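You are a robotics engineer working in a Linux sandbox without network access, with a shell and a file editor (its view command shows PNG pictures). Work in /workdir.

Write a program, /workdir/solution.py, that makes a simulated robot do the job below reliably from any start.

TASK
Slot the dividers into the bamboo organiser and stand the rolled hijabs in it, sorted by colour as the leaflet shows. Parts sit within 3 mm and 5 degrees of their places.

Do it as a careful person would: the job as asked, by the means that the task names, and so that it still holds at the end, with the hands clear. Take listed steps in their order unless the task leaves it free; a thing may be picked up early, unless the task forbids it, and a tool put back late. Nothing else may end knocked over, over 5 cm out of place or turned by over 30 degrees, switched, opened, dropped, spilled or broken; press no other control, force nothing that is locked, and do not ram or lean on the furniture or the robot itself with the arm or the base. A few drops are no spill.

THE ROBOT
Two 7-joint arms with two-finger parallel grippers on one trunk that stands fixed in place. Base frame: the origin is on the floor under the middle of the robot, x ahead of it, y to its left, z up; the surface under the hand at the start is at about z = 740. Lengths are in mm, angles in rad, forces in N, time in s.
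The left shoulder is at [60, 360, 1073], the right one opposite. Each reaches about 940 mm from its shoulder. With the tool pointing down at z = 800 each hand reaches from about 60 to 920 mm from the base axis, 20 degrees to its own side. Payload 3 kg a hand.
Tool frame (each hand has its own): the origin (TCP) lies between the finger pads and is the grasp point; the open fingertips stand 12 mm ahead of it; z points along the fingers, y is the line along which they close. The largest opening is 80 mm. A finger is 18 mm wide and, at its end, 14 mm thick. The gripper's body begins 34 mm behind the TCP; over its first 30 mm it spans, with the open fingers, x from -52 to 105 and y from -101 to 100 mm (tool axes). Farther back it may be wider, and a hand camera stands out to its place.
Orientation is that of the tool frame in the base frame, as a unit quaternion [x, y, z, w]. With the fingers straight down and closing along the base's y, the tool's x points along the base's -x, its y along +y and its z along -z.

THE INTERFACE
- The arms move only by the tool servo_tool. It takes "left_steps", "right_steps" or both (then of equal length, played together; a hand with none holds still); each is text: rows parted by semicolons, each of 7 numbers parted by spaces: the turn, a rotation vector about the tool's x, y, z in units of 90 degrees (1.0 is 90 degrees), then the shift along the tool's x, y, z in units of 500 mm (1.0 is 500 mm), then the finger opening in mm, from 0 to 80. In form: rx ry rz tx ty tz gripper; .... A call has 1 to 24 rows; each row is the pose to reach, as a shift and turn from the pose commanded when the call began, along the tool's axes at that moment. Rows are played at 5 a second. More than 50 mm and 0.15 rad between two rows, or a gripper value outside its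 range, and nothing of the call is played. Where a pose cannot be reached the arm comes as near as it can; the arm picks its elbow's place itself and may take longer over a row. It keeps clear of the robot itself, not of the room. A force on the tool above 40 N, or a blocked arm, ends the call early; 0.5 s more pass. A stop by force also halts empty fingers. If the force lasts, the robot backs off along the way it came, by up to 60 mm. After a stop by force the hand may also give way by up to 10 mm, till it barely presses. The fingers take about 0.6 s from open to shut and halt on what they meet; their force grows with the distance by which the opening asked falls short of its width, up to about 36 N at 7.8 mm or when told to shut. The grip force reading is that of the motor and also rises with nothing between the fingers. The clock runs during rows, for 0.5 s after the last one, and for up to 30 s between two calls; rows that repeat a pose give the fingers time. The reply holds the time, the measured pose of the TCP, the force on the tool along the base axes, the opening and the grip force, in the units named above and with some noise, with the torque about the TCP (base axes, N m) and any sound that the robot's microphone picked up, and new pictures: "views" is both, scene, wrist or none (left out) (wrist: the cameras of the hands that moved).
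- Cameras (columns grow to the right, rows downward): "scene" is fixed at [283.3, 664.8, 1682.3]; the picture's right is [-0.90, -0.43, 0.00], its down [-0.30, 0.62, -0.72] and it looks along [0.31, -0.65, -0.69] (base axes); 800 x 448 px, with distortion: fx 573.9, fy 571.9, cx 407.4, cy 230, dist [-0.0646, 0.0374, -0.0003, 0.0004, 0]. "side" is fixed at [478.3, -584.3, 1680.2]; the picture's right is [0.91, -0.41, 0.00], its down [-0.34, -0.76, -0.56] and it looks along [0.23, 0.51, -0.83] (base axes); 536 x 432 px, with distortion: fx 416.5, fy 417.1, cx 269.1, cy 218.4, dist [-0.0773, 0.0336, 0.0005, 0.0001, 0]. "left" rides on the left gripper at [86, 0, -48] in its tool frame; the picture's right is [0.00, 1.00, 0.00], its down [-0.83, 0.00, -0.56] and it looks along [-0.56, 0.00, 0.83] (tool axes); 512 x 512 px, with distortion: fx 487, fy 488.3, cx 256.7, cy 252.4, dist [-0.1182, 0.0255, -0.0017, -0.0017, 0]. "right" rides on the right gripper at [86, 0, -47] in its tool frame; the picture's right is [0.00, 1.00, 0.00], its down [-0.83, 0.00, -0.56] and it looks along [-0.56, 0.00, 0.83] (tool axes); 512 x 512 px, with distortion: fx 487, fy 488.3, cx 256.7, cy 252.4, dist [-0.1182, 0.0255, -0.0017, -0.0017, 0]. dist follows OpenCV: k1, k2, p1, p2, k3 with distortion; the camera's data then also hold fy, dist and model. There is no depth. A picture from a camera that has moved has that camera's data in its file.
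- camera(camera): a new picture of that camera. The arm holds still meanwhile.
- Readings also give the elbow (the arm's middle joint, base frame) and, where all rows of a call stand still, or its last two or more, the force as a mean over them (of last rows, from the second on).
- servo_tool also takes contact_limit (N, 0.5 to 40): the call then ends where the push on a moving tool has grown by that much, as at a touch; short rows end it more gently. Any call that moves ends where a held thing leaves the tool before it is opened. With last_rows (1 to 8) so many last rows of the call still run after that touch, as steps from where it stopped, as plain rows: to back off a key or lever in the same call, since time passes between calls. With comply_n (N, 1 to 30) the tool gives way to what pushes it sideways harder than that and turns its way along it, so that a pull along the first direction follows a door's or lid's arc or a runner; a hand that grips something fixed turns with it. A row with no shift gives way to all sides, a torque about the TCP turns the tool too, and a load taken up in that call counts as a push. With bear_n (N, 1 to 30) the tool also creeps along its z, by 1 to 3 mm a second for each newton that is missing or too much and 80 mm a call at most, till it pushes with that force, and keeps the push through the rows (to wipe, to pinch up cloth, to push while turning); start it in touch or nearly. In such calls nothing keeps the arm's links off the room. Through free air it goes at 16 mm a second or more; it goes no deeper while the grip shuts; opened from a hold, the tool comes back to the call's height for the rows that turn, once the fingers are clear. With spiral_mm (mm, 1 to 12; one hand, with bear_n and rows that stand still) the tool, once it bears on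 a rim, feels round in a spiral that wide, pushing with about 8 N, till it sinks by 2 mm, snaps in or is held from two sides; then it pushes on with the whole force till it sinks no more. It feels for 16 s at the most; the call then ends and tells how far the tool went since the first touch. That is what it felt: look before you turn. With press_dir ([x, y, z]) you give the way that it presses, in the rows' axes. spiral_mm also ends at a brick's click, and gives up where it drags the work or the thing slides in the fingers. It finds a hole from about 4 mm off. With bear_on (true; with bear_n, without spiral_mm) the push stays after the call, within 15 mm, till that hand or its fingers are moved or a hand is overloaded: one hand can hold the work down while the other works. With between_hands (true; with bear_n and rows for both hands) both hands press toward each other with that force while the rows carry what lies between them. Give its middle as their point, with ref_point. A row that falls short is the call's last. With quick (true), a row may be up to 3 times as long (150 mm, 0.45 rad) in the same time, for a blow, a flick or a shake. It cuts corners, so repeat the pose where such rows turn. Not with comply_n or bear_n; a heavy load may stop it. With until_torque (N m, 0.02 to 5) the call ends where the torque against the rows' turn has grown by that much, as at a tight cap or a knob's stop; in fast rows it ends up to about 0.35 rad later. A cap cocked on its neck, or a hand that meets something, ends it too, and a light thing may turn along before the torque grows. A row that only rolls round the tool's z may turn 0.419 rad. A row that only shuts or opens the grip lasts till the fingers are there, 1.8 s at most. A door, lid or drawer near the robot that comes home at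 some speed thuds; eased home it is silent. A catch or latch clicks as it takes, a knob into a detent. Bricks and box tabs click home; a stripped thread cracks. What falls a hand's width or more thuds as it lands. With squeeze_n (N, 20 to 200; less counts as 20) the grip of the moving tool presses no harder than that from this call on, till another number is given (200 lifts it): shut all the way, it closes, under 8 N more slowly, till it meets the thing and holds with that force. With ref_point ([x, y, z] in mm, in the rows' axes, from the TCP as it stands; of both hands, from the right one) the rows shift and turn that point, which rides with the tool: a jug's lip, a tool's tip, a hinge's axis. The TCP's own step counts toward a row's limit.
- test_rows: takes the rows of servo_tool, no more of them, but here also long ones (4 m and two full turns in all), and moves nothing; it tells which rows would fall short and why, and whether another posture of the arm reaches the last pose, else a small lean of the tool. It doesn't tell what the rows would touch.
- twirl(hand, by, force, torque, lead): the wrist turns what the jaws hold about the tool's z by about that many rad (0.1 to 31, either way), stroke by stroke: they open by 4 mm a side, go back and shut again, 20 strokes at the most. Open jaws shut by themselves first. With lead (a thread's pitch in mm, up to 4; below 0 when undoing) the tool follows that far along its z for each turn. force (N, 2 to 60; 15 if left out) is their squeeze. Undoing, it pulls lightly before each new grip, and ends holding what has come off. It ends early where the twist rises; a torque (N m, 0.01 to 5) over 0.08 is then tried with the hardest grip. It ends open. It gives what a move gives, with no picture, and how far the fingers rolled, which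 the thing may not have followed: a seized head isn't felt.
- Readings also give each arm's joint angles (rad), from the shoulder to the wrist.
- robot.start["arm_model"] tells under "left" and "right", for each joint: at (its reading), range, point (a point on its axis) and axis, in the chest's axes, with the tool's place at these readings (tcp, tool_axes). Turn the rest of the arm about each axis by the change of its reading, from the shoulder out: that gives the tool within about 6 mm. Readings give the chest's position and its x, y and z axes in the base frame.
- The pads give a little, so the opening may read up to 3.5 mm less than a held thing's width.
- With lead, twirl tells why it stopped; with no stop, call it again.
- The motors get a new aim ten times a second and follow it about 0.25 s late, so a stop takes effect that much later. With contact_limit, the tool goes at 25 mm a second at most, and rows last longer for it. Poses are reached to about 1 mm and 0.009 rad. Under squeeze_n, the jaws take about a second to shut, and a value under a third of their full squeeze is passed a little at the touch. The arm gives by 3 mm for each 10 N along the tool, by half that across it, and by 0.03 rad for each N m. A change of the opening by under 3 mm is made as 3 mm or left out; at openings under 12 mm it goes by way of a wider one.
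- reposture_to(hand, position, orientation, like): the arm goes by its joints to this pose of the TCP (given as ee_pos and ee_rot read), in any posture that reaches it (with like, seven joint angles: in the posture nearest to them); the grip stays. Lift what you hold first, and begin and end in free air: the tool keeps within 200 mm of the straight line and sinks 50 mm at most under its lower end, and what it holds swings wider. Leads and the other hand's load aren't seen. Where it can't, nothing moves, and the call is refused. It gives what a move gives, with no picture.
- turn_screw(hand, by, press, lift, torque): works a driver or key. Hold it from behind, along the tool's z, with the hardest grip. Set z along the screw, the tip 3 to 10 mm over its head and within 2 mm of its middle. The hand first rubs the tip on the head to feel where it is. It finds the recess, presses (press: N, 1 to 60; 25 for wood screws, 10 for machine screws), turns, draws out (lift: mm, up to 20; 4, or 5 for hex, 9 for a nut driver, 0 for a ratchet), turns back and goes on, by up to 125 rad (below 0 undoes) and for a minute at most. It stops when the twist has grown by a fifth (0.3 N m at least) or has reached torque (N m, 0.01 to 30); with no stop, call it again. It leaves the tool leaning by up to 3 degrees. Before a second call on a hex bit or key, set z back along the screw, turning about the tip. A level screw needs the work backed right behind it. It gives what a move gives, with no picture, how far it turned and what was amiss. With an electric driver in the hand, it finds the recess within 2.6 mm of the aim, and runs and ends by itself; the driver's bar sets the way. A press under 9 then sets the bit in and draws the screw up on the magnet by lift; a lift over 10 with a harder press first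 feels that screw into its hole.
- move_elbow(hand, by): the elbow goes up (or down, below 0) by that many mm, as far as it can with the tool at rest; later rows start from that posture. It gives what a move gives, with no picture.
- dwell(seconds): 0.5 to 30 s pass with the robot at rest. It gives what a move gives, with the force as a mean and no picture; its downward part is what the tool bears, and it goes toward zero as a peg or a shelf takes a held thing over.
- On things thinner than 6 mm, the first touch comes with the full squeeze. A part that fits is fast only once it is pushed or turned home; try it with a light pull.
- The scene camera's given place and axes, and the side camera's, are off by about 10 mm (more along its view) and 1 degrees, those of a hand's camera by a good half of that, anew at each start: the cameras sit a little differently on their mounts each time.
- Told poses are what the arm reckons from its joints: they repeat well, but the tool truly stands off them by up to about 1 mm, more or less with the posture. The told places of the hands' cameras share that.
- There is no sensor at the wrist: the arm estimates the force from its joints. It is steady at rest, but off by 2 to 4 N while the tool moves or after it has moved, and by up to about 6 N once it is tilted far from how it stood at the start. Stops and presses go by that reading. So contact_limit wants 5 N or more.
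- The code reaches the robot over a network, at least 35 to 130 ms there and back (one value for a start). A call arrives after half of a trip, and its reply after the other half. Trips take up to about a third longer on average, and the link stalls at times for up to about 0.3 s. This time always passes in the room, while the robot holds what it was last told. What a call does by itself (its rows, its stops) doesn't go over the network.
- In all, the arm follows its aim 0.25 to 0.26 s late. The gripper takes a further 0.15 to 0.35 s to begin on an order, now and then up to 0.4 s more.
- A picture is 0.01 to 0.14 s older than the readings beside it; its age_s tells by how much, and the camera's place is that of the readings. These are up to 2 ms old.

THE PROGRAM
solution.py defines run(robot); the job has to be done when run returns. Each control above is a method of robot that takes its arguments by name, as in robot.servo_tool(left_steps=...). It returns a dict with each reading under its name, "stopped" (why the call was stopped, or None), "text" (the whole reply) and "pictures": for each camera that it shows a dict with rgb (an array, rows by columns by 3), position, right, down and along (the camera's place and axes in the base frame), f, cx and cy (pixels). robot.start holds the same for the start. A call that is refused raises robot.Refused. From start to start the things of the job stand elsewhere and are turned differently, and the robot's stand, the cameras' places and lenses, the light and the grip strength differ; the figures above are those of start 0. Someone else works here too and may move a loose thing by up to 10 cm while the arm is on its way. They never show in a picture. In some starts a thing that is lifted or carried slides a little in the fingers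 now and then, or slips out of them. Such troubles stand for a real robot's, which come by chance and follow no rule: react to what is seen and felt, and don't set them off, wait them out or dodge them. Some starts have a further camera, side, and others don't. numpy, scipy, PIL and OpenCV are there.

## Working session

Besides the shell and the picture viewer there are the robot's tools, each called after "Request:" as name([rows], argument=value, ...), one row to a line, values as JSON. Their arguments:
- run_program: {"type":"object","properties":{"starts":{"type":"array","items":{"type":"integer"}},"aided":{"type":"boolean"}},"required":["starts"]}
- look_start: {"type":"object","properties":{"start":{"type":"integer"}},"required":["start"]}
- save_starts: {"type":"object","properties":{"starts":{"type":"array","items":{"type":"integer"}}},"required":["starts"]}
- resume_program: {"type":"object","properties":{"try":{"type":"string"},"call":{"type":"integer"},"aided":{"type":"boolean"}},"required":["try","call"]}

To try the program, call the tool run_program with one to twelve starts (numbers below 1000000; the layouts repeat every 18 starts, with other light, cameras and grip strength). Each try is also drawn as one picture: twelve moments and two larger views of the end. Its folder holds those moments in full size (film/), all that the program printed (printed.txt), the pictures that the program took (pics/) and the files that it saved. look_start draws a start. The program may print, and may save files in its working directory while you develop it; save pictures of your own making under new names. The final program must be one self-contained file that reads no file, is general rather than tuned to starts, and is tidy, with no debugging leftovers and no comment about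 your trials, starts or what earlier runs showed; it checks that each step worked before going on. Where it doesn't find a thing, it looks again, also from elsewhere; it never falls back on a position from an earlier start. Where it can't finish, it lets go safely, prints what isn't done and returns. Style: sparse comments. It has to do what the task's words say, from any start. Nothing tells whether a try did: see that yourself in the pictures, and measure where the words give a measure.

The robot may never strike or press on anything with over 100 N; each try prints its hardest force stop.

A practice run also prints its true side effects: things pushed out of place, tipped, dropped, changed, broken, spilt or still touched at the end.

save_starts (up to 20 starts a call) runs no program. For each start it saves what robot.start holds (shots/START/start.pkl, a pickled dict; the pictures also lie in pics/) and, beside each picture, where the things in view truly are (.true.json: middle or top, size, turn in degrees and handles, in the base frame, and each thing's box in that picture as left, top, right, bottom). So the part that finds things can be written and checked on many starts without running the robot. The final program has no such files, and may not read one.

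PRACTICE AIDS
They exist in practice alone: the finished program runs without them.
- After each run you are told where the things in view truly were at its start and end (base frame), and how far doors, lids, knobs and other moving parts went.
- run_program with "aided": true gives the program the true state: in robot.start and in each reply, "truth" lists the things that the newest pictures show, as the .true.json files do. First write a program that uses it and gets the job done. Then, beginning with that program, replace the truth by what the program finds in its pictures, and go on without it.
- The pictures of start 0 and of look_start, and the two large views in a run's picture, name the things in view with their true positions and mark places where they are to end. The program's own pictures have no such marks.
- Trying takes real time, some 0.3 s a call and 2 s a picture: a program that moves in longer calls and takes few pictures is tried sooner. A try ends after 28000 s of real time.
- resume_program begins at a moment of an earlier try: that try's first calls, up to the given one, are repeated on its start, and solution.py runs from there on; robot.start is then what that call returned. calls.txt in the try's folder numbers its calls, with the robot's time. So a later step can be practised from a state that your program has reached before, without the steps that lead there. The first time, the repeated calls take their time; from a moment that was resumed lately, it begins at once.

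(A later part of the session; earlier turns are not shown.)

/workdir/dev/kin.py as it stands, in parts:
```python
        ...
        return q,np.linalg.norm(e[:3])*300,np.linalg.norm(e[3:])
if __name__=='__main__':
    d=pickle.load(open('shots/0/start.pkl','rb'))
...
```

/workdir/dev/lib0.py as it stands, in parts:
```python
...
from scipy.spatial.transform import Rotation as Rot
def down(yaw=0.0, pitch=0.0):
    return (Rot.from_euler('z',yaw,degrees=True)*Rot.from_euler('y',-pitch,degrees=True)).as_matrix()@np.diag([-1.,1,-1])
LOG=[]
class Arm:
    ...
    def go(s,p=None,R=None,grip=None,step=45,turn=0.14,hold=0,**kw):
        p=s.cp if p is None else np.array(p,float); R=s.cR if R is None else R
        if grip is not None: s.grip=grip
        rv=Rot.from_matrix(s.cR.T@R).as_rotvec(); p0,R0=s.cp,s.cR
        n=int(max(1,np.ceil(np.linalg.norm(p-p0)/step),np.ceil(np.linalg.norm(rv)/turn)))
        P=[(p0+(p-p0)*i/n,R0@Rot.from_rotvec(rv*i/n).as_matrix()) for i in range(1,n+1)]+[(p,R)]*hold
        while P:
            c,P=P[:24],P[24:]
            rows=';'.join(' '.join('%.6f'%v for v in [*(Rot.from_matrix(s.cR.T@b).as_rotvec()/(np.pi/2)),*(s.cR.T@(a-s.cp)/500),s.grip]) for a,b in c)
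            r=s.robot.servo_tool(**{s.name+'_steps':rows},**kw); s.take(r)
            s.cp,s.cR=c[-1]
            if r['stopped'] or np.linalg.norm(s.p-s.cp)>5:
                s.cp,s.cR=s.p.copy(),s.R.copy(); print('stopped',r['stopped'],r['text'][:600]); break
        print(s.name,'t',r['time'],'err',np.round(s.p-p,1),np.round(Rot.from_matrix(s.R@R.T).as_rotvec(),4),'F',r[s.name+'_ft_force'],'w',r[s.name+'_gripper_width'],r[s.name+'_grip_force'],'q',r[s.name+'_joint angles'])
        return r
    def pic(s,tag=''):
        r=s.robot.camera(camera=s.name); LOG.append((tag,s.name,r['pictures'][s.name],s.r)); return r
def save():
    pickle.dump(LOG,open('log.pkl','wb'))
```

Request:
run_program(starts=[0])

```text
start 0: the program ran to its end; ended at 38 s after 36 calls; force stops 0; side effects: none; picture: runs/003_start0/film.png
truly, at the start (base frame, mm): bamboo organiser middle [634.0, -79.0, 772.0], turned -91.0 degrees; long divider middle [820.0, 53.0, 775.0], turned -92.0 degrees; long divider middle [855.0, 52.0, 775.0], turned -92.0 degrees; short divider middle [792.0, -210.0, 775.0], turned -90.0 degrees; short divider middle [827.0, -210.0, 775.0], turned -90.0 degrees; short divider middle [862.0, -210.0, 775.0], turned -90.0 degrees; rolled hijab middle [657.0, -260.0, 786.0], turned 19.0 degrees; rolled hijab middle [458.0, 57.0, 786.0], turned 10.0 degrees; rolled hijab middle [675.0, -368.0, 786.0], turned -126.0 degrees; rolled hijab middle [627.0, 207.0, 786.0], turned 104.0 degrees; rolled hijab middle [754.0, 117.0, 786.0], turned 41.0 degrees; rolled hijab middle [586.0, -396.0, 786.0], turned 102.0 degrees; rolled hijab middle [731.0, 254.0, 786.0], turned -111.0 degrees; rolled hijab middle [863.0, -383.0, 786.0], turned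 -164.0 degrees; rolled hijab middle [434.0, -269.0, 786.0], turned -30.0 degrees; rolled hijab middle [730.0, -256.0, 786.0], turned 89.0 degrees
truly, at the end (base frame, mm): bamboo organiser middle [634.0, -79.0, 772.0], turned -91.0 degrees; long divider middle [820.0, 53.0, 775.0], turned -92.0 degrees; long divider middle [855.0, 52.0, 775.0], turned -92.0 degrees; short divider middle [792.0, -210.0, 775.0], turned -90.0 degrees; short divider middle [827.0, -210.0, 775.0], turned -90.0 degrees; short divider middle [862.0, -210.0, 775.0], turned -90.0 degrees; rolled hijab middle [657.0, -260.0, 786.0], turned 19.0 degrees; rolled hijab middle [458.0, 57.0, 786.0], turned 10.0 degrees; rolled hijab middle [675.0, -368.0, 786.0], turned -126.0 degrees; rolled hijab middle [627.0, 207.0, 786.0], turned 104.0 degrees; rolled hijab middle [754.0, 117.0, 786.0], turned 41.0 degrees; rolled hijab middle [586.0, -396.0, 786.0], turned 102.0 degrees; rolled hijab middle [731.0, 254.0, 786.0], turned -111.0 degrees; rolled hijab middle [863.0, -383.0, 786.0], turned -164.0 degrees; rolled hijab middle [434.0, -269.0, 786.0], turned -30.0 degrees; rolled hijab middle [469.0, 227.0, 786.0], turned 32.0 degrees
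 [-0.00282884 -0.00282884  0.00565769]
left t 37.5 err [0.1 0.6 0.1] [ 0.      0.0057 -0.    ] F [1.1, 1.0, -0.5] w 0.0 28.0 q [-0.169, 0.016, 0.52, 2.244, -0.005, 0.892, 1.923]
[ 550.4  180.4 1000.6] [ 9.41913200e-19  8.48650635e-03 -2.82883545e-03]
left t 38.2 err [-0.3  0.6 -0.3] [-0.0028  0.0028 -0.0028] F [0.8, -0.7, -0.7] w 0.0 28.6 q [-0.169, 0.009, 0.52, 2.258, -0.002, 0.873, 1.922]
[549.6 180.  999.6] [-0.00282885 -0.00282885 -0.00282885]
time: 38.2
left_ee_pos: [549.6, 180.0, 999.6]
left_ee_rot: [-0.706, 0.708, -0.002, 0.0]
left_ft_force: [0.8, -0.7, -0.7]
left_moment: [0.23, 0.11, -0.14]
left_gripper_width: 0.0
left_grip_force: 28.6
left_joint angles: [-0.169, 0.009, 0.52, 2.258, -0.002, 0.873, 1.922]
left_elbow: [139.9, 331.9, 1388.0]
right_ee_pos: [549.9, -150.0, 999.9]
right_ee_rot: [-0.624, 0.625, 0.333, 0.331]
right_ft_force: [0.8, -0.7, 0.0]
right_moment: [0.06, 0.15, 0.24]
right_gripper_width: 80.1
right_grip_force: 0.1
right_joint angles: [-0.721, 0.101, 0.901, 2.323, 1.175, 0.984, -2.215]
right_elbow: [165.0, -365.9, 1381.9]
left joints allow a turn about the tool's z of: [5.411, 0.0]
chest position: [-0.2, -0.1, 1073.0]
chest axes: [[1.0, 0.0, 0.0001], [0.0, 1.0, 0.0], [-0.0001, 0.0, 1.0]]
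{'stopped': None, 'text': 'left hand would fall short: row 1 (row 1: joint 2, 4 at its end (1 is at the shoulder); short by 120.0 mm and 0.0 rad; no clear posture reaches the last pose from here; it does with the tool turned by [0.192, 0.192, 0.0] rad about the base axes)', 'left hand would fall short': 'row 1 (row 1: joint 2, 4 at its end (1 is at the shoulder); short by 120.0 mm and 0.0 rad; no clear posture reaches the last pose from here; it does with the tool turned by [0.192, 0.192, 0.0] rad about the base axes)', 'pictures': {}}
{'stopped': None, 'text': 'left hand would fall short: row 1 (row 1: the arm is stretched; short by 215.0 mm and 0.0 rad; no clear posture reaches the last pose from here)', 'left hand would fall short': 'row 1 (row 1: the arm is stretched; short by 215.0 mm and 0.0 rad; no clear posture reaches the last pose from here)', 'pictures': {}}
{'stopped': None, 'text': 'left hand would fall short: row 1 (row 1: joint 2, 7 at its end (1 is at the shoulder); short by 1.0 mm and 0.576 rad; another posture of the arm reaches the last pose)', 'left hand would fall short': 'row 1 (row 1: joint 2, 7 at its end (1 is at the shoulder); short by 1.0 mm and 0.576 rad; another posture of the arm reaches the last pose)', 'pictures': {}}
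```

```bash
cd /workdir; cut -c1-170 runs/003_start0/printed.txt | head -22; cat > dev/mont.py <<'E'
import sys,pickle,cv2,numpy as np
def mont(ims,cols,out='/workdir/pics/a.png',sc=1):
    ims=[cv2.resize(i,None,fx=sc,fy=sc,interpolation=cv2.INTER_CUBIC if sc>1 else cv2.INTER_AREA) for i in ims]
    h=max(i.shape[0] for i in ims); w=max(i.shape[1] for i in ims)
    ims=[np.pad(i,((0,h-i.shape[0]),(0,w-i.shape[1]),(0,0))) for i in ims]
    while len(ims)%cols: ims.append(np.zeros_like(ims[0]))
    cv2.imwrite(out,np.vstack([np.hstack(ims[k:k+cols]) for k in range(0,len(ims),cols)])[...,::-1])
E
python3 -c "
import sys; sys.path.insert(0,'dev')
from mont import *
L=pickle.load(open('runs/003_start0/log.pkl','rb'))
mont([np.ascontiguousarray(l[2]['rgb'][::-1,::-1]) for l in L[:9]],3)
mont([np.ascontiguousarray(l[2]['rgb'][::-1,::-1]) for l in L[9:]],3,'pics/b.png')
"; python3 -c "help('modules')" 2>/dev/null | tr -s ' \n' ' ' | grep -o -i -E 'torch|sklearn|skimage|numba|matplotlib|jax|mujoco|pyflakes|trimesh'
```

```text
right t 1.8 err [-0.1  0.   0.8] [-0.004  0.002  0.   ] F [-0.3, -2.1, 0.3] w 80.1 0.0 q [0.237, 0.206, 0.258, 1.861, -0.061, 1.084, 0.52]
right t 3.2 err [0.1 0.2 0.3] [ 0.0024 -0.0007  0.0015] F [0.3, 0.1, -0.4] w 80.1 0.0 q [0.208, 0.351, 0.276, 1.627, 0.108, 1.564, 0.464]
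right t 4.8 err [-0.3  0.  -0.3] [-0.002   0.0006  0.0003] F [-0.6, -1.5, 0.2] w 80.1 0.0 q [0.236, 0.569, 0.236, 1.689, 0.026, 1.211, 0.443]
right t 6.0 err [-0.2  1.1  0.9] [0.002 0.004 0.004] F [-0.5, -2.0, -1.4] w 80.1 0.1 q [0.293, 0.705, 0.147, 1.628, -0.127, 0.82, 0.49]
right t 7.0 err [ 0.5 -0.4  0. ] [ 0.004 -0.006  0.   ] F [1.6, -1.4, -1.0] w 80.1 0.0 q [0.269, 0.457, 0.166, 1.909, -0.105, 0.777, 0.49]
right t 10.0 err [-0.7  1.   0.1] [ 0.     -0.0028 -0.0028] F [-0.1, -0.4, 1.3] w 80.1 0.1 q [0.504, 0.518, -0.126, 1.96, 0.098, 0.665, 1.894]
right t 11.5 err [-0.2 -0.5  0.5] [ 0.0005  0.0002 -0.0014] F [-1.2, -1.6, -0.9] w 80.1 0.0 q [0.316, 0.237, -0.003, 1.983, 0.443, 0.86, 1.604]
right t 14.7 err [-0.1  0.6  0.4] [-0.002  0.     0.004] F [-0.5, -0.8, -0.5] w 80.1 0.1 q [0.325, 0.314, 0.112, 1.836, -0.042, 0.995, 0.45]
right t 17.6 err [-0.3 -0.4  0. ] [0.0006 0.0019 0.0025] F [-1.5, 0.3, 0.2] w 80.1 0.0 q [0.297, 0.422, 0.25, 1.669, -0.421, 1.276, -0.873]
right t 20.1 err [-0.4  1.3  0.9] [-0.0014 -0.0014 -0.0028] F [-0.3, -0.7, 0.7] w 80.1 0.1 q [-0.007, 0.733, 0.239, 1.183, -0.169, 1.244, -1.34]
right t 21.5 err [0.  1.1 0.9] [-0.0014 -0.0014 -0.0028] F [0.1, -0.9, -0.2] w 80.1 0.1 q [-0.072, 0.806, 0.216, 1.316, -0.182, 1.038, -1.395]
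right t 23.5 err [ 0.4 -1.2  0.4] [-0.0014  0.0014 -0.0028] F [-0.5, -1.0, -1.5] w 80.1 0.0 q [0.061, 0.869, 0.227, 1.21, -0.197, 1.086, -1.265]
right t 26.3 err [ 0.2  0.2 -0.2] [ 0.0005  0.0038 -0.0012] F [1.4, -0.9, -0.5] w 80.1 0.1 q [-0.721, 0.103, 0.901, 2.323, 1.175, 0.984, -2.215]
left t 29.6 err [-0.2  1.5  0.2] [0. 0. 0.] F [2.0, 0.0, 0.3] w 80.1 0.1 q [-0.204, 0.009, 0.553, 2.255, -0.005, 0.878, 0.354]
left t 33.4 err [-0.6 -0.3  0.3] [ 0.0028 -0.     -0.0028] F [1.7, -0.5, 0.0] w 80.1 0.1 q [-0.168, 0.01, 0.522, 2.251, -0.01, 0.881, 1.929]
left t 35.8 err [-0.6 -0.3  0.3] [ 0.0028 -0.     -0.0028] F [1.6, -0.5, 0.0] w 0.0 28.0 q [-0.168, 0.01, 0.522, 2.251, -0.01, 0.881, 1.929]
left t 36.7 err [-0.3  0.2 -0.5] [ 0.     -0.0028  0.0028] F [1.4, 0.1, 0.5] w 0.0 28.8 q [-0.169, 0.01, 0.52, 2.257, -0.003, 0.871, 1.93]
[550.3 180.5 999.2] [-0.00282884 -0.00282884  0.00565769]
left t 37.5 err [0.1 0.6 0.1] [ 0.      0.0057 -0.    ] F [1.1, 1.0, -0.5] w 0.0 28.0 q [-0.169, 0.016, 0.52, 2.244, -0.005, 0.892, 1.923]
[ 550.4  180.4 1000.6] [ 9.41913200e-19  8.48650635e-03 -2.82883545e-03]
left t 38.2 err [-0.3  0.6 -0.3] [-0.0028  0.0028 -0.0028] F [0.8, -0.7, -0.7] w 0.0 28.6 q [-0.169, 0.009, 0.52, 2.258, -0.002, 0.873, 1.922]
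[549.6 180.  999.6] [-0.00282885 -0.00282885 -0.00282885]
mujoco
```

View /workdir/pics/a.png

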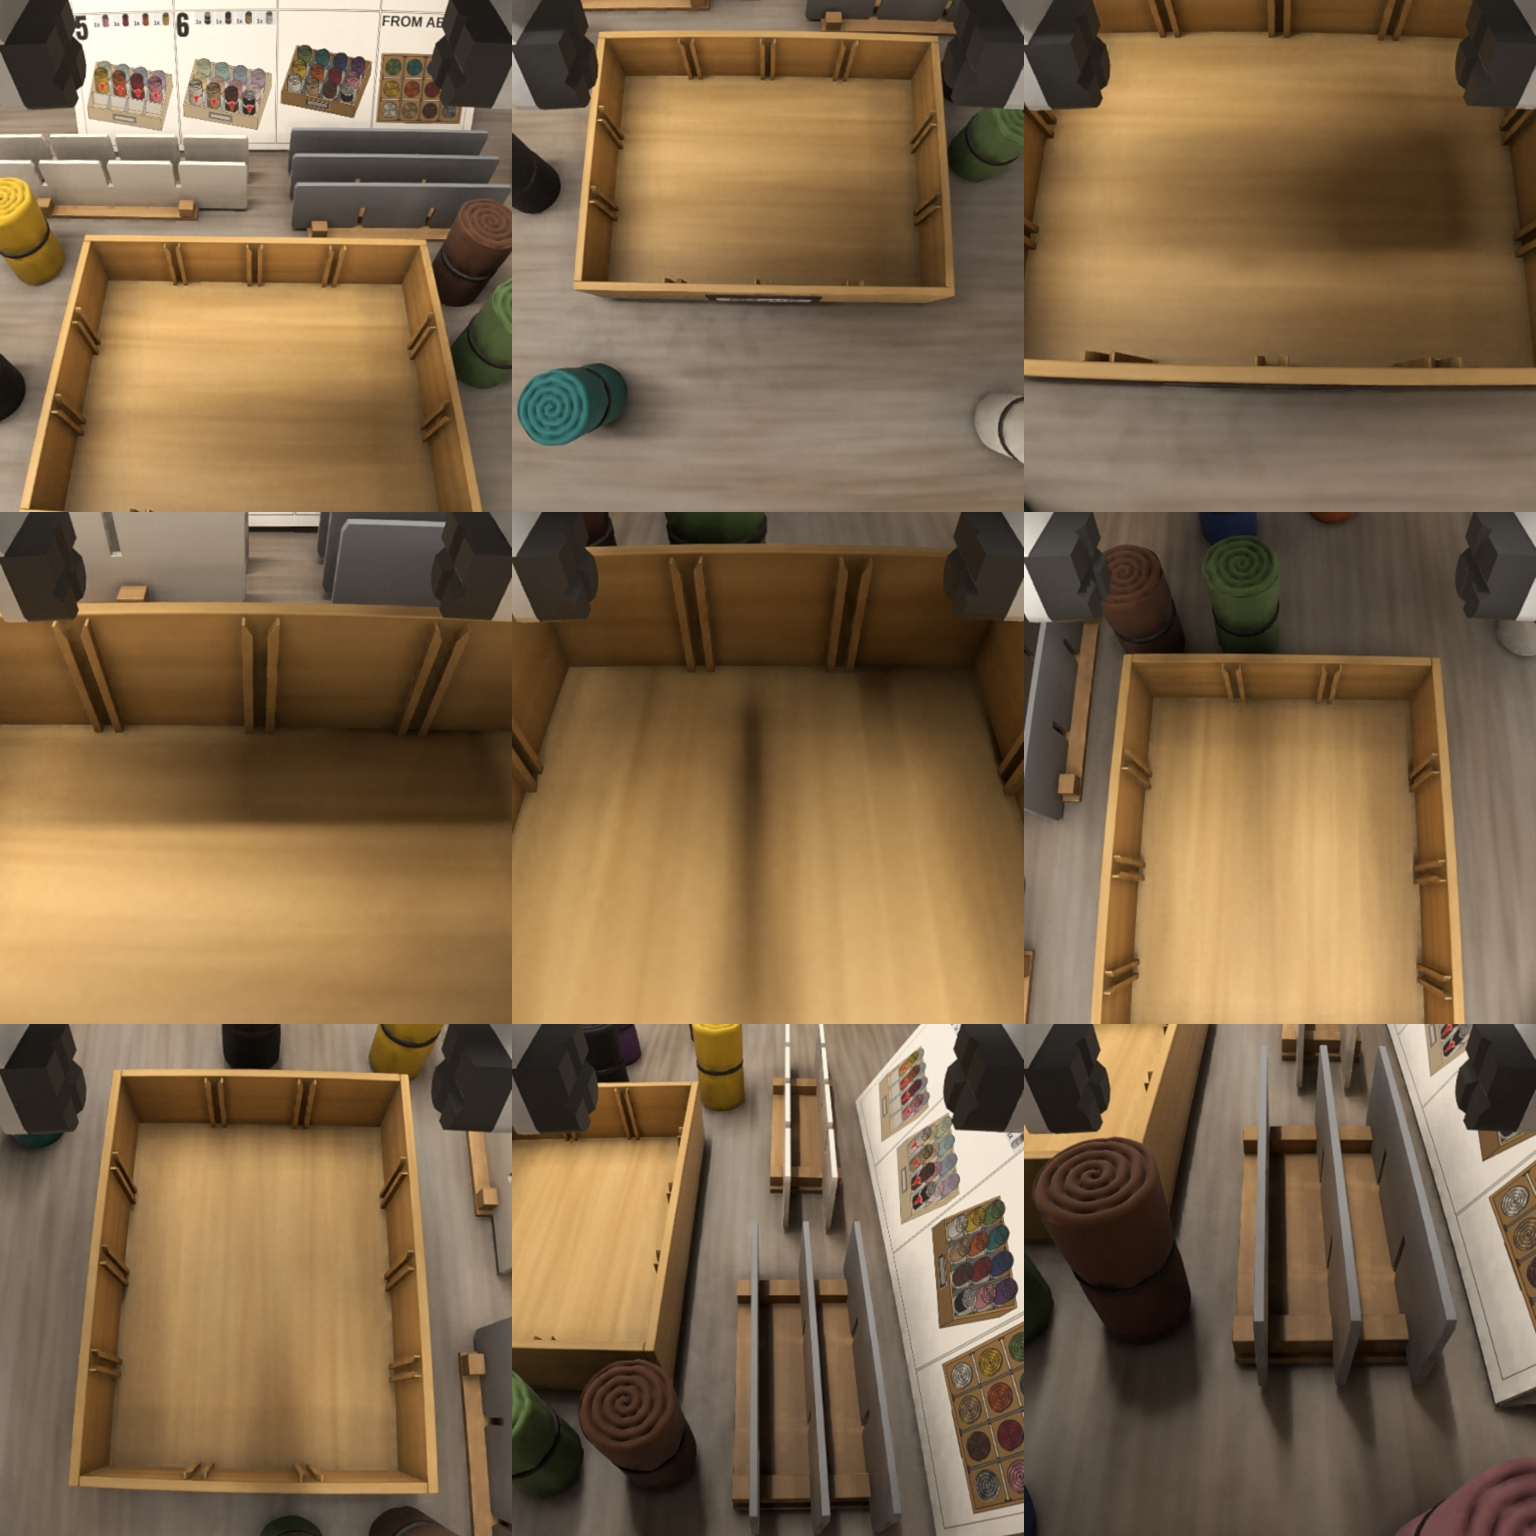

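View /workdir/pics/b.png

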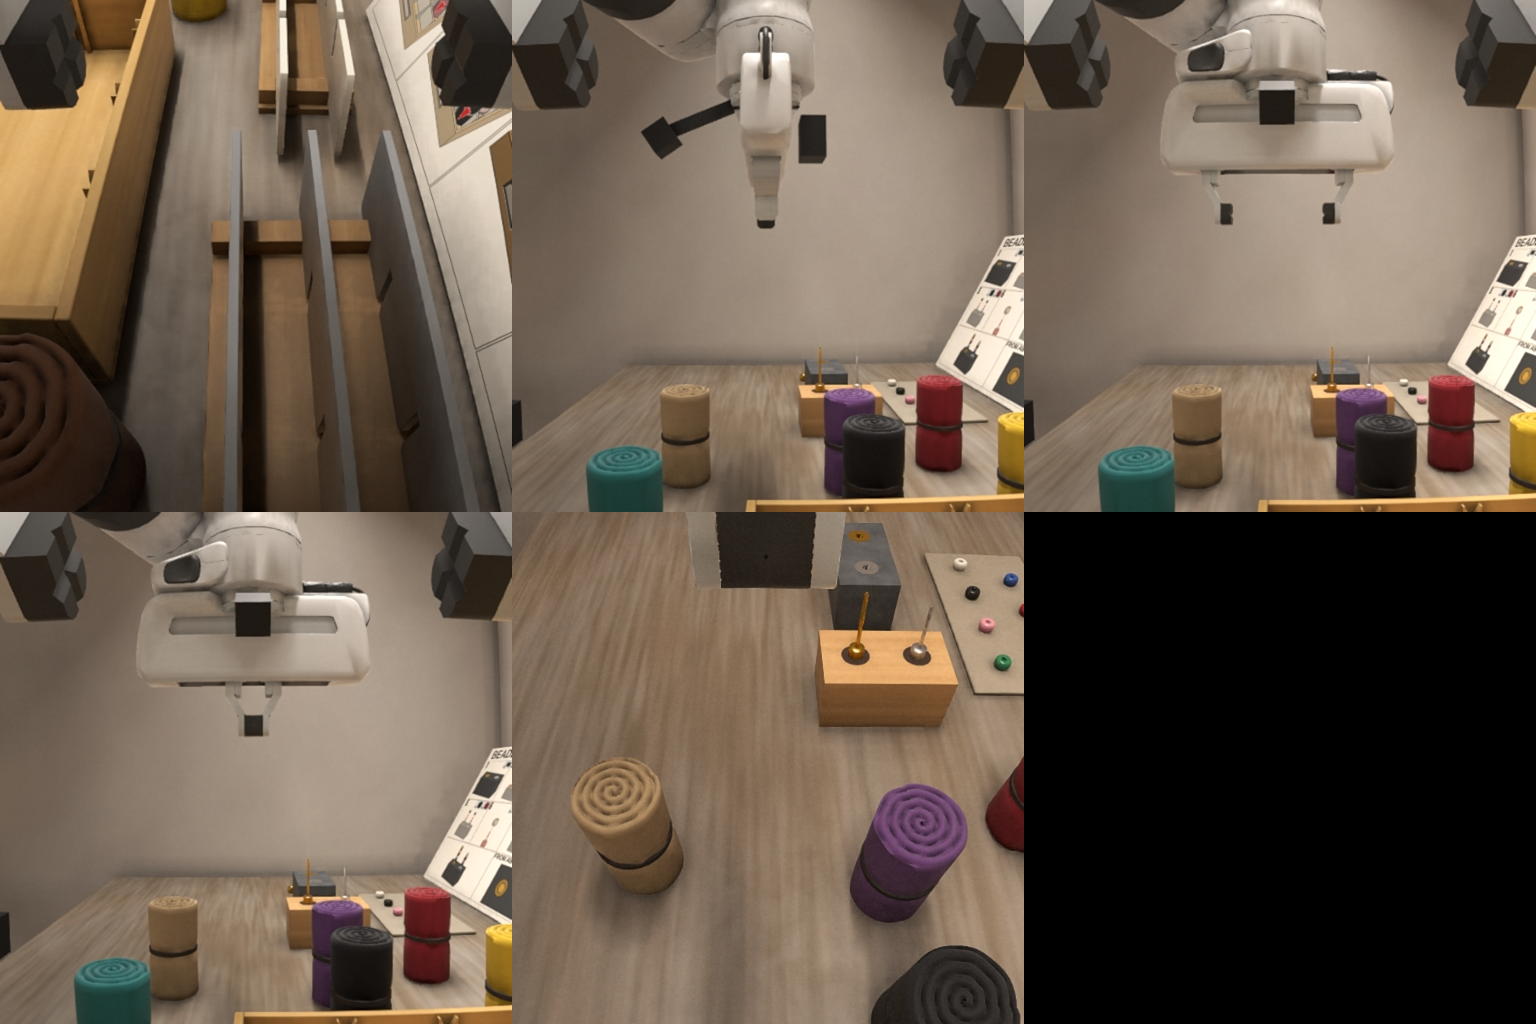

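```bash
cd /workdir; cat > dev/cam0.py <<'E'
import numpy as np, cv2
class Cam:
    def __init__(s,p):
        s.rgb=p['rgb']; s.p=np.array(p['position'],float); s.R=np.array([p['right'],p['down'],p['along']],float).T
        s.f=np.array([p['f'],p.get('fy',p['f'])]); s.c=np.array([p['cx'],p['cy']]); s.d=np.array(p.get('dist',[0]*5),float)
    def proj(s,P):
        q=(np.asarray(P,float)-s.p)@s.R; x=q[...,0]/q[...,2]; y=q[...,1]/q[...,2]; r=x*x+y*y; k1,k2,p1,p2,k3=s.d
        k=1+r*(k1+r*(k2+r*k3))
        return np.stack([x*k+2*p1*x*y+p2*(r+2*x*x),y*k+p1*(r+2*y*y)+2*p2*x*y],-1)*s.f+s.c
    def ray(s,uv):
        K=np.array([[s.f[0],0,s.c[0]],[0,s.f[1],s.c[1]],[0,0,1]])
        n=cv2.undistortPoints(np.array(uv,float).reshape(-1,1,2),K,s.d).reshape(-1,2)
        return np.c_[n,np.ones(len(n))]@s.R.T
    def at(s,uv,z):
        r=s.ray(uv); return s.p+r*((z-s.p[2])/r[:,2:])
    def ortho(s,o,u,v,ur,vr,res):
        a,b=np.meshgrid(np.arange(*ur,res),np.arange(*vr,res))
        m=s.proj(np.array(o)+a[...,None]*np.array(u)+b[...,None]*np.array(v)).astype('f4')
        return cv2.remap(s.rgb,m[...,0],m[...,1],cv2.INTER_CUBIC)
def grid(im,ur,vr,res,st=20):
    im=im.copy()
    for a in range(int(np.ceil(ur[0]/st))*st,ur[1],st):
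        x=int((a-ur[0])/res); im[::3,x]=(0,255,255); cv2.putText(im,str(a),(x+1,10),0,0.33,(255,0,0))
    for a in range(int(np.ceil(vr[0]/st))*st,vr[1],st):
        x=int((a-vr[0])/res); im[x,::3]=(0,255,255); cv2.putText(im,str(a),(1,x-1),0,0.33,(255,0,0))
    return im
E
python3 - <<'E'
import sys; sys.path.insert(0,'dev')
from mont import *; from cam0 import *
L=pickle.load(open('runs/003_start0/log.pkl','rb'))
o=[]
for k in (10,11):
    c=Cam(L[k][2]); ur,vr=(-120,120),(-140,30)
    o.append(grid(c.ortho(L[k][3]['left_ee_pos'] if 0 else [550,180,1000],[1,0,0],[0,0,-1],ur,vr,.4),ur,vr,.4))
mont(o,2)
# leaflet: two views
c=Cam(L[0][2]); print(c.at([[511-78,511-130],[511-300,511-150],[511-270,511-150]],740))
c=Cam(L[7][2]); print(c.at([[511-510,511-478],[511-400,511-235],[511-370,511-160]],740))
c2=Cam(L[8][2]); print(c2.at([[511-470,511-380]],740))
c=Cam(L[10][2]); r=c.ray([[511-424,511-365],[511-492,511-236]]); print(c.p,r, np.cross(r[0],r[1]))
E
```

```text
[[ 928.02587227  116.39876761  740.        ]
 [ 893.40625365 -128.47694815  740.        ]
 [ 893.22300001  -96.82524789  740.        ]]
[[ 954.43085757 -286.86935743  740.        ]
 [ 915.35501486 -102.66070129  740.        ]
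 [ 903.04983127  -18.56434586  740.        ]]
[[ 896.56725967 -309.60135824  740.        ]]
[ 549.1 -237.   955.5] [[ 0.35399626  1.00051405 -0.2200842 ]
 [ 0.50155188  0.99971528  0.04894481]] [ 0.2689915  -0.12770992 -0.14791423]
```

View /workdir/pics/a.png

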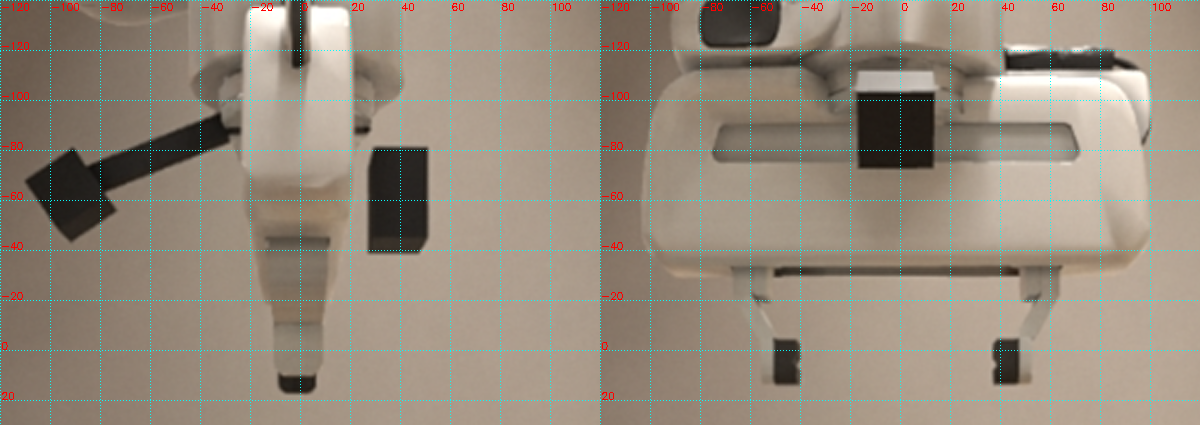

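```bash
cd /workdir; cat > dev/leaf.py <<'E'
import sys; sys.path.insert(0,'dev')
from mont import *; from cam0 import *
from scipy.optimize import least_squares
import json,glob
def load(f):
    p=json.load(open(f.replace('.png','.json'))); p['rgb']=cv2.imread(f)[...,::-1].copy(); return Cam(p)
def tri(cams):
    sift=cv2.SIFT_create(contrastThreshold=0.02); F=[sift.detectAndCompute(cv2.cvtColor(c.rgb,7),None) for c in cams]; P=[]
    for i in range(len(cams)):
      for j in range(i):
        for m,n in cv2.BFMatcher().knnMatch(F[i][1],F[j][1],2):
            if m.distance>0.7*n.distance: continue
            a=cams[i].ray(F[i][0][m.queryIdx].pt)[0]; b=cams[j].ray(F[j][0][m.trainIdx].pt)[0]
            t=np.linalg.lstsq(np.c_[a,-b],cams[j].p-cams[i].p,rcond=None)[0]; A=cams[i].p+t[0]*a; B=cams[j].p+t[1]*b
            if np.linalg.norm(A-B)<4 and t.min()>100 and np.linalg.norm(np.cross(a,b))>0.2: P.append((A+B)/2)
    return np.array(P)
if __name__=='__main__':
    cams=[load(f) for f in sorted(glob.glob('runs/002_start0/pics/*right.png'))[1:6]]
    P=tri(cams); P=P[P[:,0]>890]; print(len(P),P.min(0),P.max(0))
    r=least_squares(lambda a:a[0]+a[1]*(P[:,2]-740)+a[2]*(P[:,1]+100)-P[:,0],[900,.5,0],loss='cauchy'); print(r.x,np.degrees(np.arctan(r.x[1])),np.median(abs(r.fun)))
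E
python3 dev/leaf.py
```

```text
969 [ 890.60322143 -303.6995165   617.2544298 ] [1086.57131904   66.69939666  915.72400251]
[ 9.01472641e+02  5.77664802e-01 -2.87251893e-02] 30.013514209057917 1.5394185652363603
```

```bash
cd /workdir; python3 - <<'E'
s=open('dev/lib0.py').read()
s=s.replace("def down(yaw=0.0, pitch=0.0):","def down(yaw=0.0, pitch=0.0, lean=0.0):").replace("degrees=True)*Rot.from_euler('y'","degrees=True)*Rot.from_euler('x',lean,degrees=True)*Rot.from_euler('y'")
s=s.replace("r['stopped'],r['text'][:600])","r['stopped'],s.p)")
s=s.replace(",'q',r[s.name+'_joint angles'])",",'M',r[s.name+'_moment'],'q7',r[s.name+'_joint angles'][6],r['text'][r['text'].find('chest axes'):].split('\\n')[1:])")
open('dev/lib0.py','w').write(s)
E
cat > dev/e3.py <<'E'
def run(robot):
    L,R=Arm(robot,'left'),Arm(robot,'right')
    R.go([880,-250,900],down(0,30),grip=0)
    R.go([930,-250,850])
    R.go([965,-250,830],contact_limit=5); print('leaflet',R.p)
    R.go([880,-250,900]); R.go([780,-250,950],down(0,0),grip=80)
    R.go([800,-300,900],down(90,0)); R.pic('racks')
    R.go([809,-250,870],down(90,0)); R.pic('racks')
    R.go([780,-190,950],down(0,0)); R.go([792,-190,900],down(-90,0),grip=24)
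    R.go([792,-190,830]); R.pic('a')
    R.go([792,-190,803],contact_limit=6); R.go(grip=0,hold=4); R.pic('a')
    for a in (2,4,6,8):
        R.go([792-a*0.9,-190,803],down(-90,0,a),hold=2)
    R.pic('a')
    R.go([792,-190,803],down(-90,0,0),hold=2)
    R.go([792,-190,807],hold=2)
    R.go([777,-190,807],contact_limit=8,hold=2); R.pic('a'); robot.camera(camera='scene')
    R.go([792,-190,807],contact_limit=8,hold=2)
    R.go([792,-190,880],hold=2); R.pic('a')
    L.go([600,100,950],down(0,0)); L.go([600,-100,900],down(0,45)); L.pic('obs')
    save()
E
cat dev/lib0.py dev/e3.py > solution.py
```

```text
(no output)
```

Request:
run_program(starts=[0], aided=true)

```text
start 0: the program ran to its end; ended at 43 s after 32 calls; force stops 1, the hardest at 40 N; side effects: short divider0 is still touched; picture: runs/004_start0/film.png
truly, at the start (base frame, mm): bamboo organiser middle [634.0, -79.0, 772.0], turned -91.0 degrees; long divider middle [820.0, 53.0, 775.0], turned -92.0 degrees; long divider middle [855.0, 52.0, 775.0], turned -92.0 degrees; short divider middle [792.0, -210.0, 775.0], turned -90.0 degrees; short divider middle [827.0, -210.0, 775.0], turned -90.0 degrees; short divider middle [862.0, -210.0, 775.0], turned -90.0 degrees; rolled hijab middle [657.0, -260.0, 786.0], turned 19.0 degrees; rolled hijab middle [458.0, 57.0, 786.0], turned 10.0 degrees; rolled hijab middle [675.0, -368.0, 786.0], turned -126.0 degrees; rolled hijab middle [627.0, 207.0, 786.0], turned 104.0 degrees; rolled hijab middle [754.0, 117.0, 786.0], turned 41.0 degrees; rolled hijab middle [586.0, -396.0, 786.0], turned 102.0 degrees; rolled hijab middle [731.0, 254.0, 786.0], turned -111.0 degrees; rolled hijab middle [863.0, -383.0, 786.0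], turned -164.0 degrees; rolled hijab middle [434.0, -269.0, 786.0], turned -30.0 degrees; rolled hijab middle [730.0, -256.0, 786.0], turned 89.0 degrees
truly, at the end (base frame, mm): bamboo organiser middle [634.0, -79.0, 772.0], turned -91.0 degrees; long divider middle [820.0, 53.0, 775.0], turned -92.0 degrees; long divider middle [855.0, 52.0, 775.0], turned -92.0 degrees; short divider middle [792.0, -210.0, 851.0], turned -90.0 degrees; short divider middle [826.0, -210.0, 775.0], turned -90.0 degrees; short divider middle [862.0, -211.0, 775.0], turned -90.0 degrees; rolled hijab middle [657.0, -260.0, 786.0], turned 19.0 degrees; rolled hijab middle [458.0, 57.0, 786.0], turned 10.0 degrees; rolled hijab middle [675.0, -368.0, 786.0], turned -126.0 degrees; rolled hijab middle [627.0, 207.0, 786.0], turned 104.0 degrees; rolled hijab middle [754.0, 117.0, 786.0], turned 41.0 degrees; rolled hijab middle [586.0, -396.0, 786.0], turned 102.0 degrees; rolled hijab middle [731.0, 254.0, 786.0], turned -111.0 degrees; rolled hijab middle [863.0, -383.0, 786.0], turned -164.0 degrees; rolled hijab middle [434.0, -269.0, 786.0], turned -30.0 degrees; rolled hijab middle [469.0, 227.0, 786.0], turned 32.0 degrees
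.002] F [-0.2, -1.2, -1.2] w 80.1 0.0 M [0.28, 0.02, 0.06] q7 0.264 ['stops so far: 1, the hardest at 40 N']
right t 19.8 err [0.2 0.1 1.1] [0.0014 0.0014 0.0014] F [1.3, -0.5, -0.4] w 24.2 0.2 M [0.1, 0.03, 0.08] q7 1.723 ['stops so far: 1, the hardest at 40 N']
right t 20.9 err [-0.3 -0.2 -0.2] [ 0.0028  0.0028 -0.    ] F [-1.3, -1.1, -0.6] w 24.2 0.0 M [0.22, -0.2, 0.08] q7 1.716 ['stops so far: 1, the hardest at 40 N']
right t 22.6 err [-0.1 -0.2  0.7] [ 0.0028  0.0028 -0.    ] F [-0.3, -1.2, 0.4] w 24.2 0.2 M [0.27, -0.15, 0.1] q7 1.714 ['stops so far: 1, the hardest at 40 N']
right t 24.6 err [ 0.  -0.2  0.5] [ 0.0028  0.0028 -0.    ] F [-0.4, -1.2, 0.4] w 3.3 35.9 M [0.27, -0.17, 0.11] q7 1.714 ['stops so far: 1, the hardest at 40 N']
right t 25.9 err [-0.2  0.1  0.5] [0.0014 0.0052 0.    ] F [0.2, -1.5, 0.6] w 3.3 36.2 M [0.23, 0.02, 0.1] q7 1.716 ['stops so far: 1, the hardest at 40 N']
right t 27.0 err [ 0.  -0.3  0.7] [0.0014 0.0034 0.    ] F [0.7, -1.6, 0.8] w 3.3 35.6 M [0.18, 0.06, 0.14] q7 1.714 ['stops so far: 1, the hardest at 40 N']
right t 28.2 err [-0.3  0.1  0.4] [0.0014 0.0042 0.0001] F [1.6, -1.6, 0.5] w 3.3 36.3 M [0.25, 0.04, 0.01] q7 1.716 ['stops so far: 1, the hardest at 40 N']
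right t 29.3 err [-0.3  0.   0.5] [ 0.0015  0.008  -0.0013] F [1.6, -0.9, 0.8] w 3.3 35.7 M [0.19, 0.1, 0.0] q7 1.719 ['stops so far: 1, the hardest at 40 N']
right t 30.6 err [-0.1  0.4  0.8] [ 0.0028  0.0057 -0.0028] F [-1.7, -1.8, -0.7] w 3.3 36.2 M [0.27, -0.2, 0.1] q7 1.716 ['stops so far: 1, the hardest at 40 N']
right t 31.7 err [-0.2  0.3  0.6] [ 0.0028  0.0057 -0.0028] F [-1.1, -1.8, -1.3] w 3.3 36.3 M [0.33, -0.2, -0.02] q7 1.716 ['stops so far: 1, the hardest at 40 N']
right t 33.3 err [-0.2  0.2  0.3] [ 0.0028  0.0057 -0.    ] F [1.0, -1.4, -0.6] w 3.3 36.2 M [0.32, -0.03, 0.07] q7 1.712 ['stops so far: 1, the hardest at 40 N']
right t 35.0 err [ 0.1 -0.2  0.4] [ 0.0028  0.0057 -0.0028] F [-1.4, -0.5, -1.2] w 3.3 36.3 M [0.12, -0.2, 0.08] q7 1.714 ['stops so far: 1, the hardest at 40 N']
right t 36.4 err [ 0.4 -0.1  0.3] [ 0.0028  0.0057 -0.0028] F [0.4, -0.6, 0.3] w 3.3 35.9 M [0.16, 0.09, 0.02] q7 1.721 ['stops so far: 1, the hardest at 40 N']
left t 40.1 err [-0.2  0.7  0.6] [0. 0. 0.] F [0.8, 0.7, 0.6] w 80.1 0.1 M [0.08, 0.06, -0.09] q7 0.607 ['stops so far: 1, the hardest at 40 N']
left t 42.7 err [-0.1  0.8 -0.4] [0.     0.0014 0.    ] F [0.9, 0.4, 0.9] w 80.1 0.0 M [0.05, -0.06, -0.18] q7 1.929 ['stops so far: 1, the hardest at 40 N']
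```

```bash
cd /workdir; cut -c1-200 runs/004_start0/printed.txt | head -12; python3 -c "
import sys; sys.path.insert(0,'dev')
from mont import *
L=pickle.load(open('runs/004_start0/log.pkl','rb'))
mont([np.ascontiguousarray(l[2]['rgb'][::-1,::-1]) for l in [L[1],L[3],L[4],L[5],L[6],L[7]]],3)
"
```

```text
right t 3.3 err [ 0.2 -0.8  1. ] [ 0.0033 -0.0003  0.003 ] F [0.3, -0.3, -0.9] w 0.0 28.0 M [0.04, -0.11, 0.08] q7 0.272 []
right t 4.5 err [ 0.3 -0.1  0.7] [ 0.0033 -0.0003  0.003 ] F [0.3, -2.0, -0.5] w 0.0 27.7 M [0.2, 0.02, 0.12] q7 0.227 []
stopped stopped in row 1 (right hand): the force on the tool passed its limit at 40 N (the readings are from after the stop); the commanded pose is now the measured one [ 938.4 -249.7  845. ]
right t 5.5 err [-26.6   0.3  15. ] [ 0.0028 -0.0022  0.0049] F [0.5, -1.7, 0.3] w 0.0 0.0 M [0.14, 0.14, 0.1] q7 0.215 ['stops so far: 1, the hardest at 40 N', 'stopped in row 1 (right hand): the for
leaflet [ 938.4 -249.7  845. ]
right t 7.5 err [ 0.7 -0.1 -0.4] [0. 0. 0.] F [2.1, -0.6, -0.9] w 0.0 0.1 M [0.14, 0.11, 0.04] q7 0.271 ['stops so far: 1, the hardest at 40 N']
right t 8.8 err [0.8 0.  0.3] [-0.002  0.     0.006] F [0.3, -1.0, -1.1] w 80.1 0.1 M [0.16, -0.1, 0.0] q7 0.183 ['stops so far: 1, the hardest at 40 N']
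right t 12.0 err [ 0.4  0.2 -0.4] [0.     0.     0.0028] F [-0.4, 0.8, -0.7] w 80.1 0.0 M [0.05, -0.05, 0.02] q7 -1.354 ['stops so far: 1, the hardest at 40 N']
right t 13.1 err [1.2 0.  0.4] [0.     0.0028 0.    ] F [0.6, -1.3, -0.8] w 80.1 0.1 M [0.27, -0.02, 0.14] q7 -1.29 ['stops so far: 1, the hardest at 40 N']
right t 16.1 err [ 0.8  0.  -0.2] [ 0.     0.004 -0.002] F [-0.2, -1.2, -1.2] w 80.1 0.0 M [0.28, 0.02, 0.06] q7 0.264 ['stops so far: 1, the hardest at 40 N']
right t 19.8 err [0.2 0.1 1.1] [0.0014 0.0014 0.0014] F [1.3, -0.5, -0.4] w 24.2 0.2 M [0.1, 0.03, 0.08] q7 1.723 ['stops so far: 1, the hardest at 40 N']
right t 20.9 err [-0.3 -0.2 -0.2] [ 0.0028  0.0028 -0.    ] F [-1.3, -1.1, -0.6] w 24.2 0.0 M [0.22, -0.2, 0.08] q7 1.716 ['stops so far: 1, the hardest at 40 N']
```

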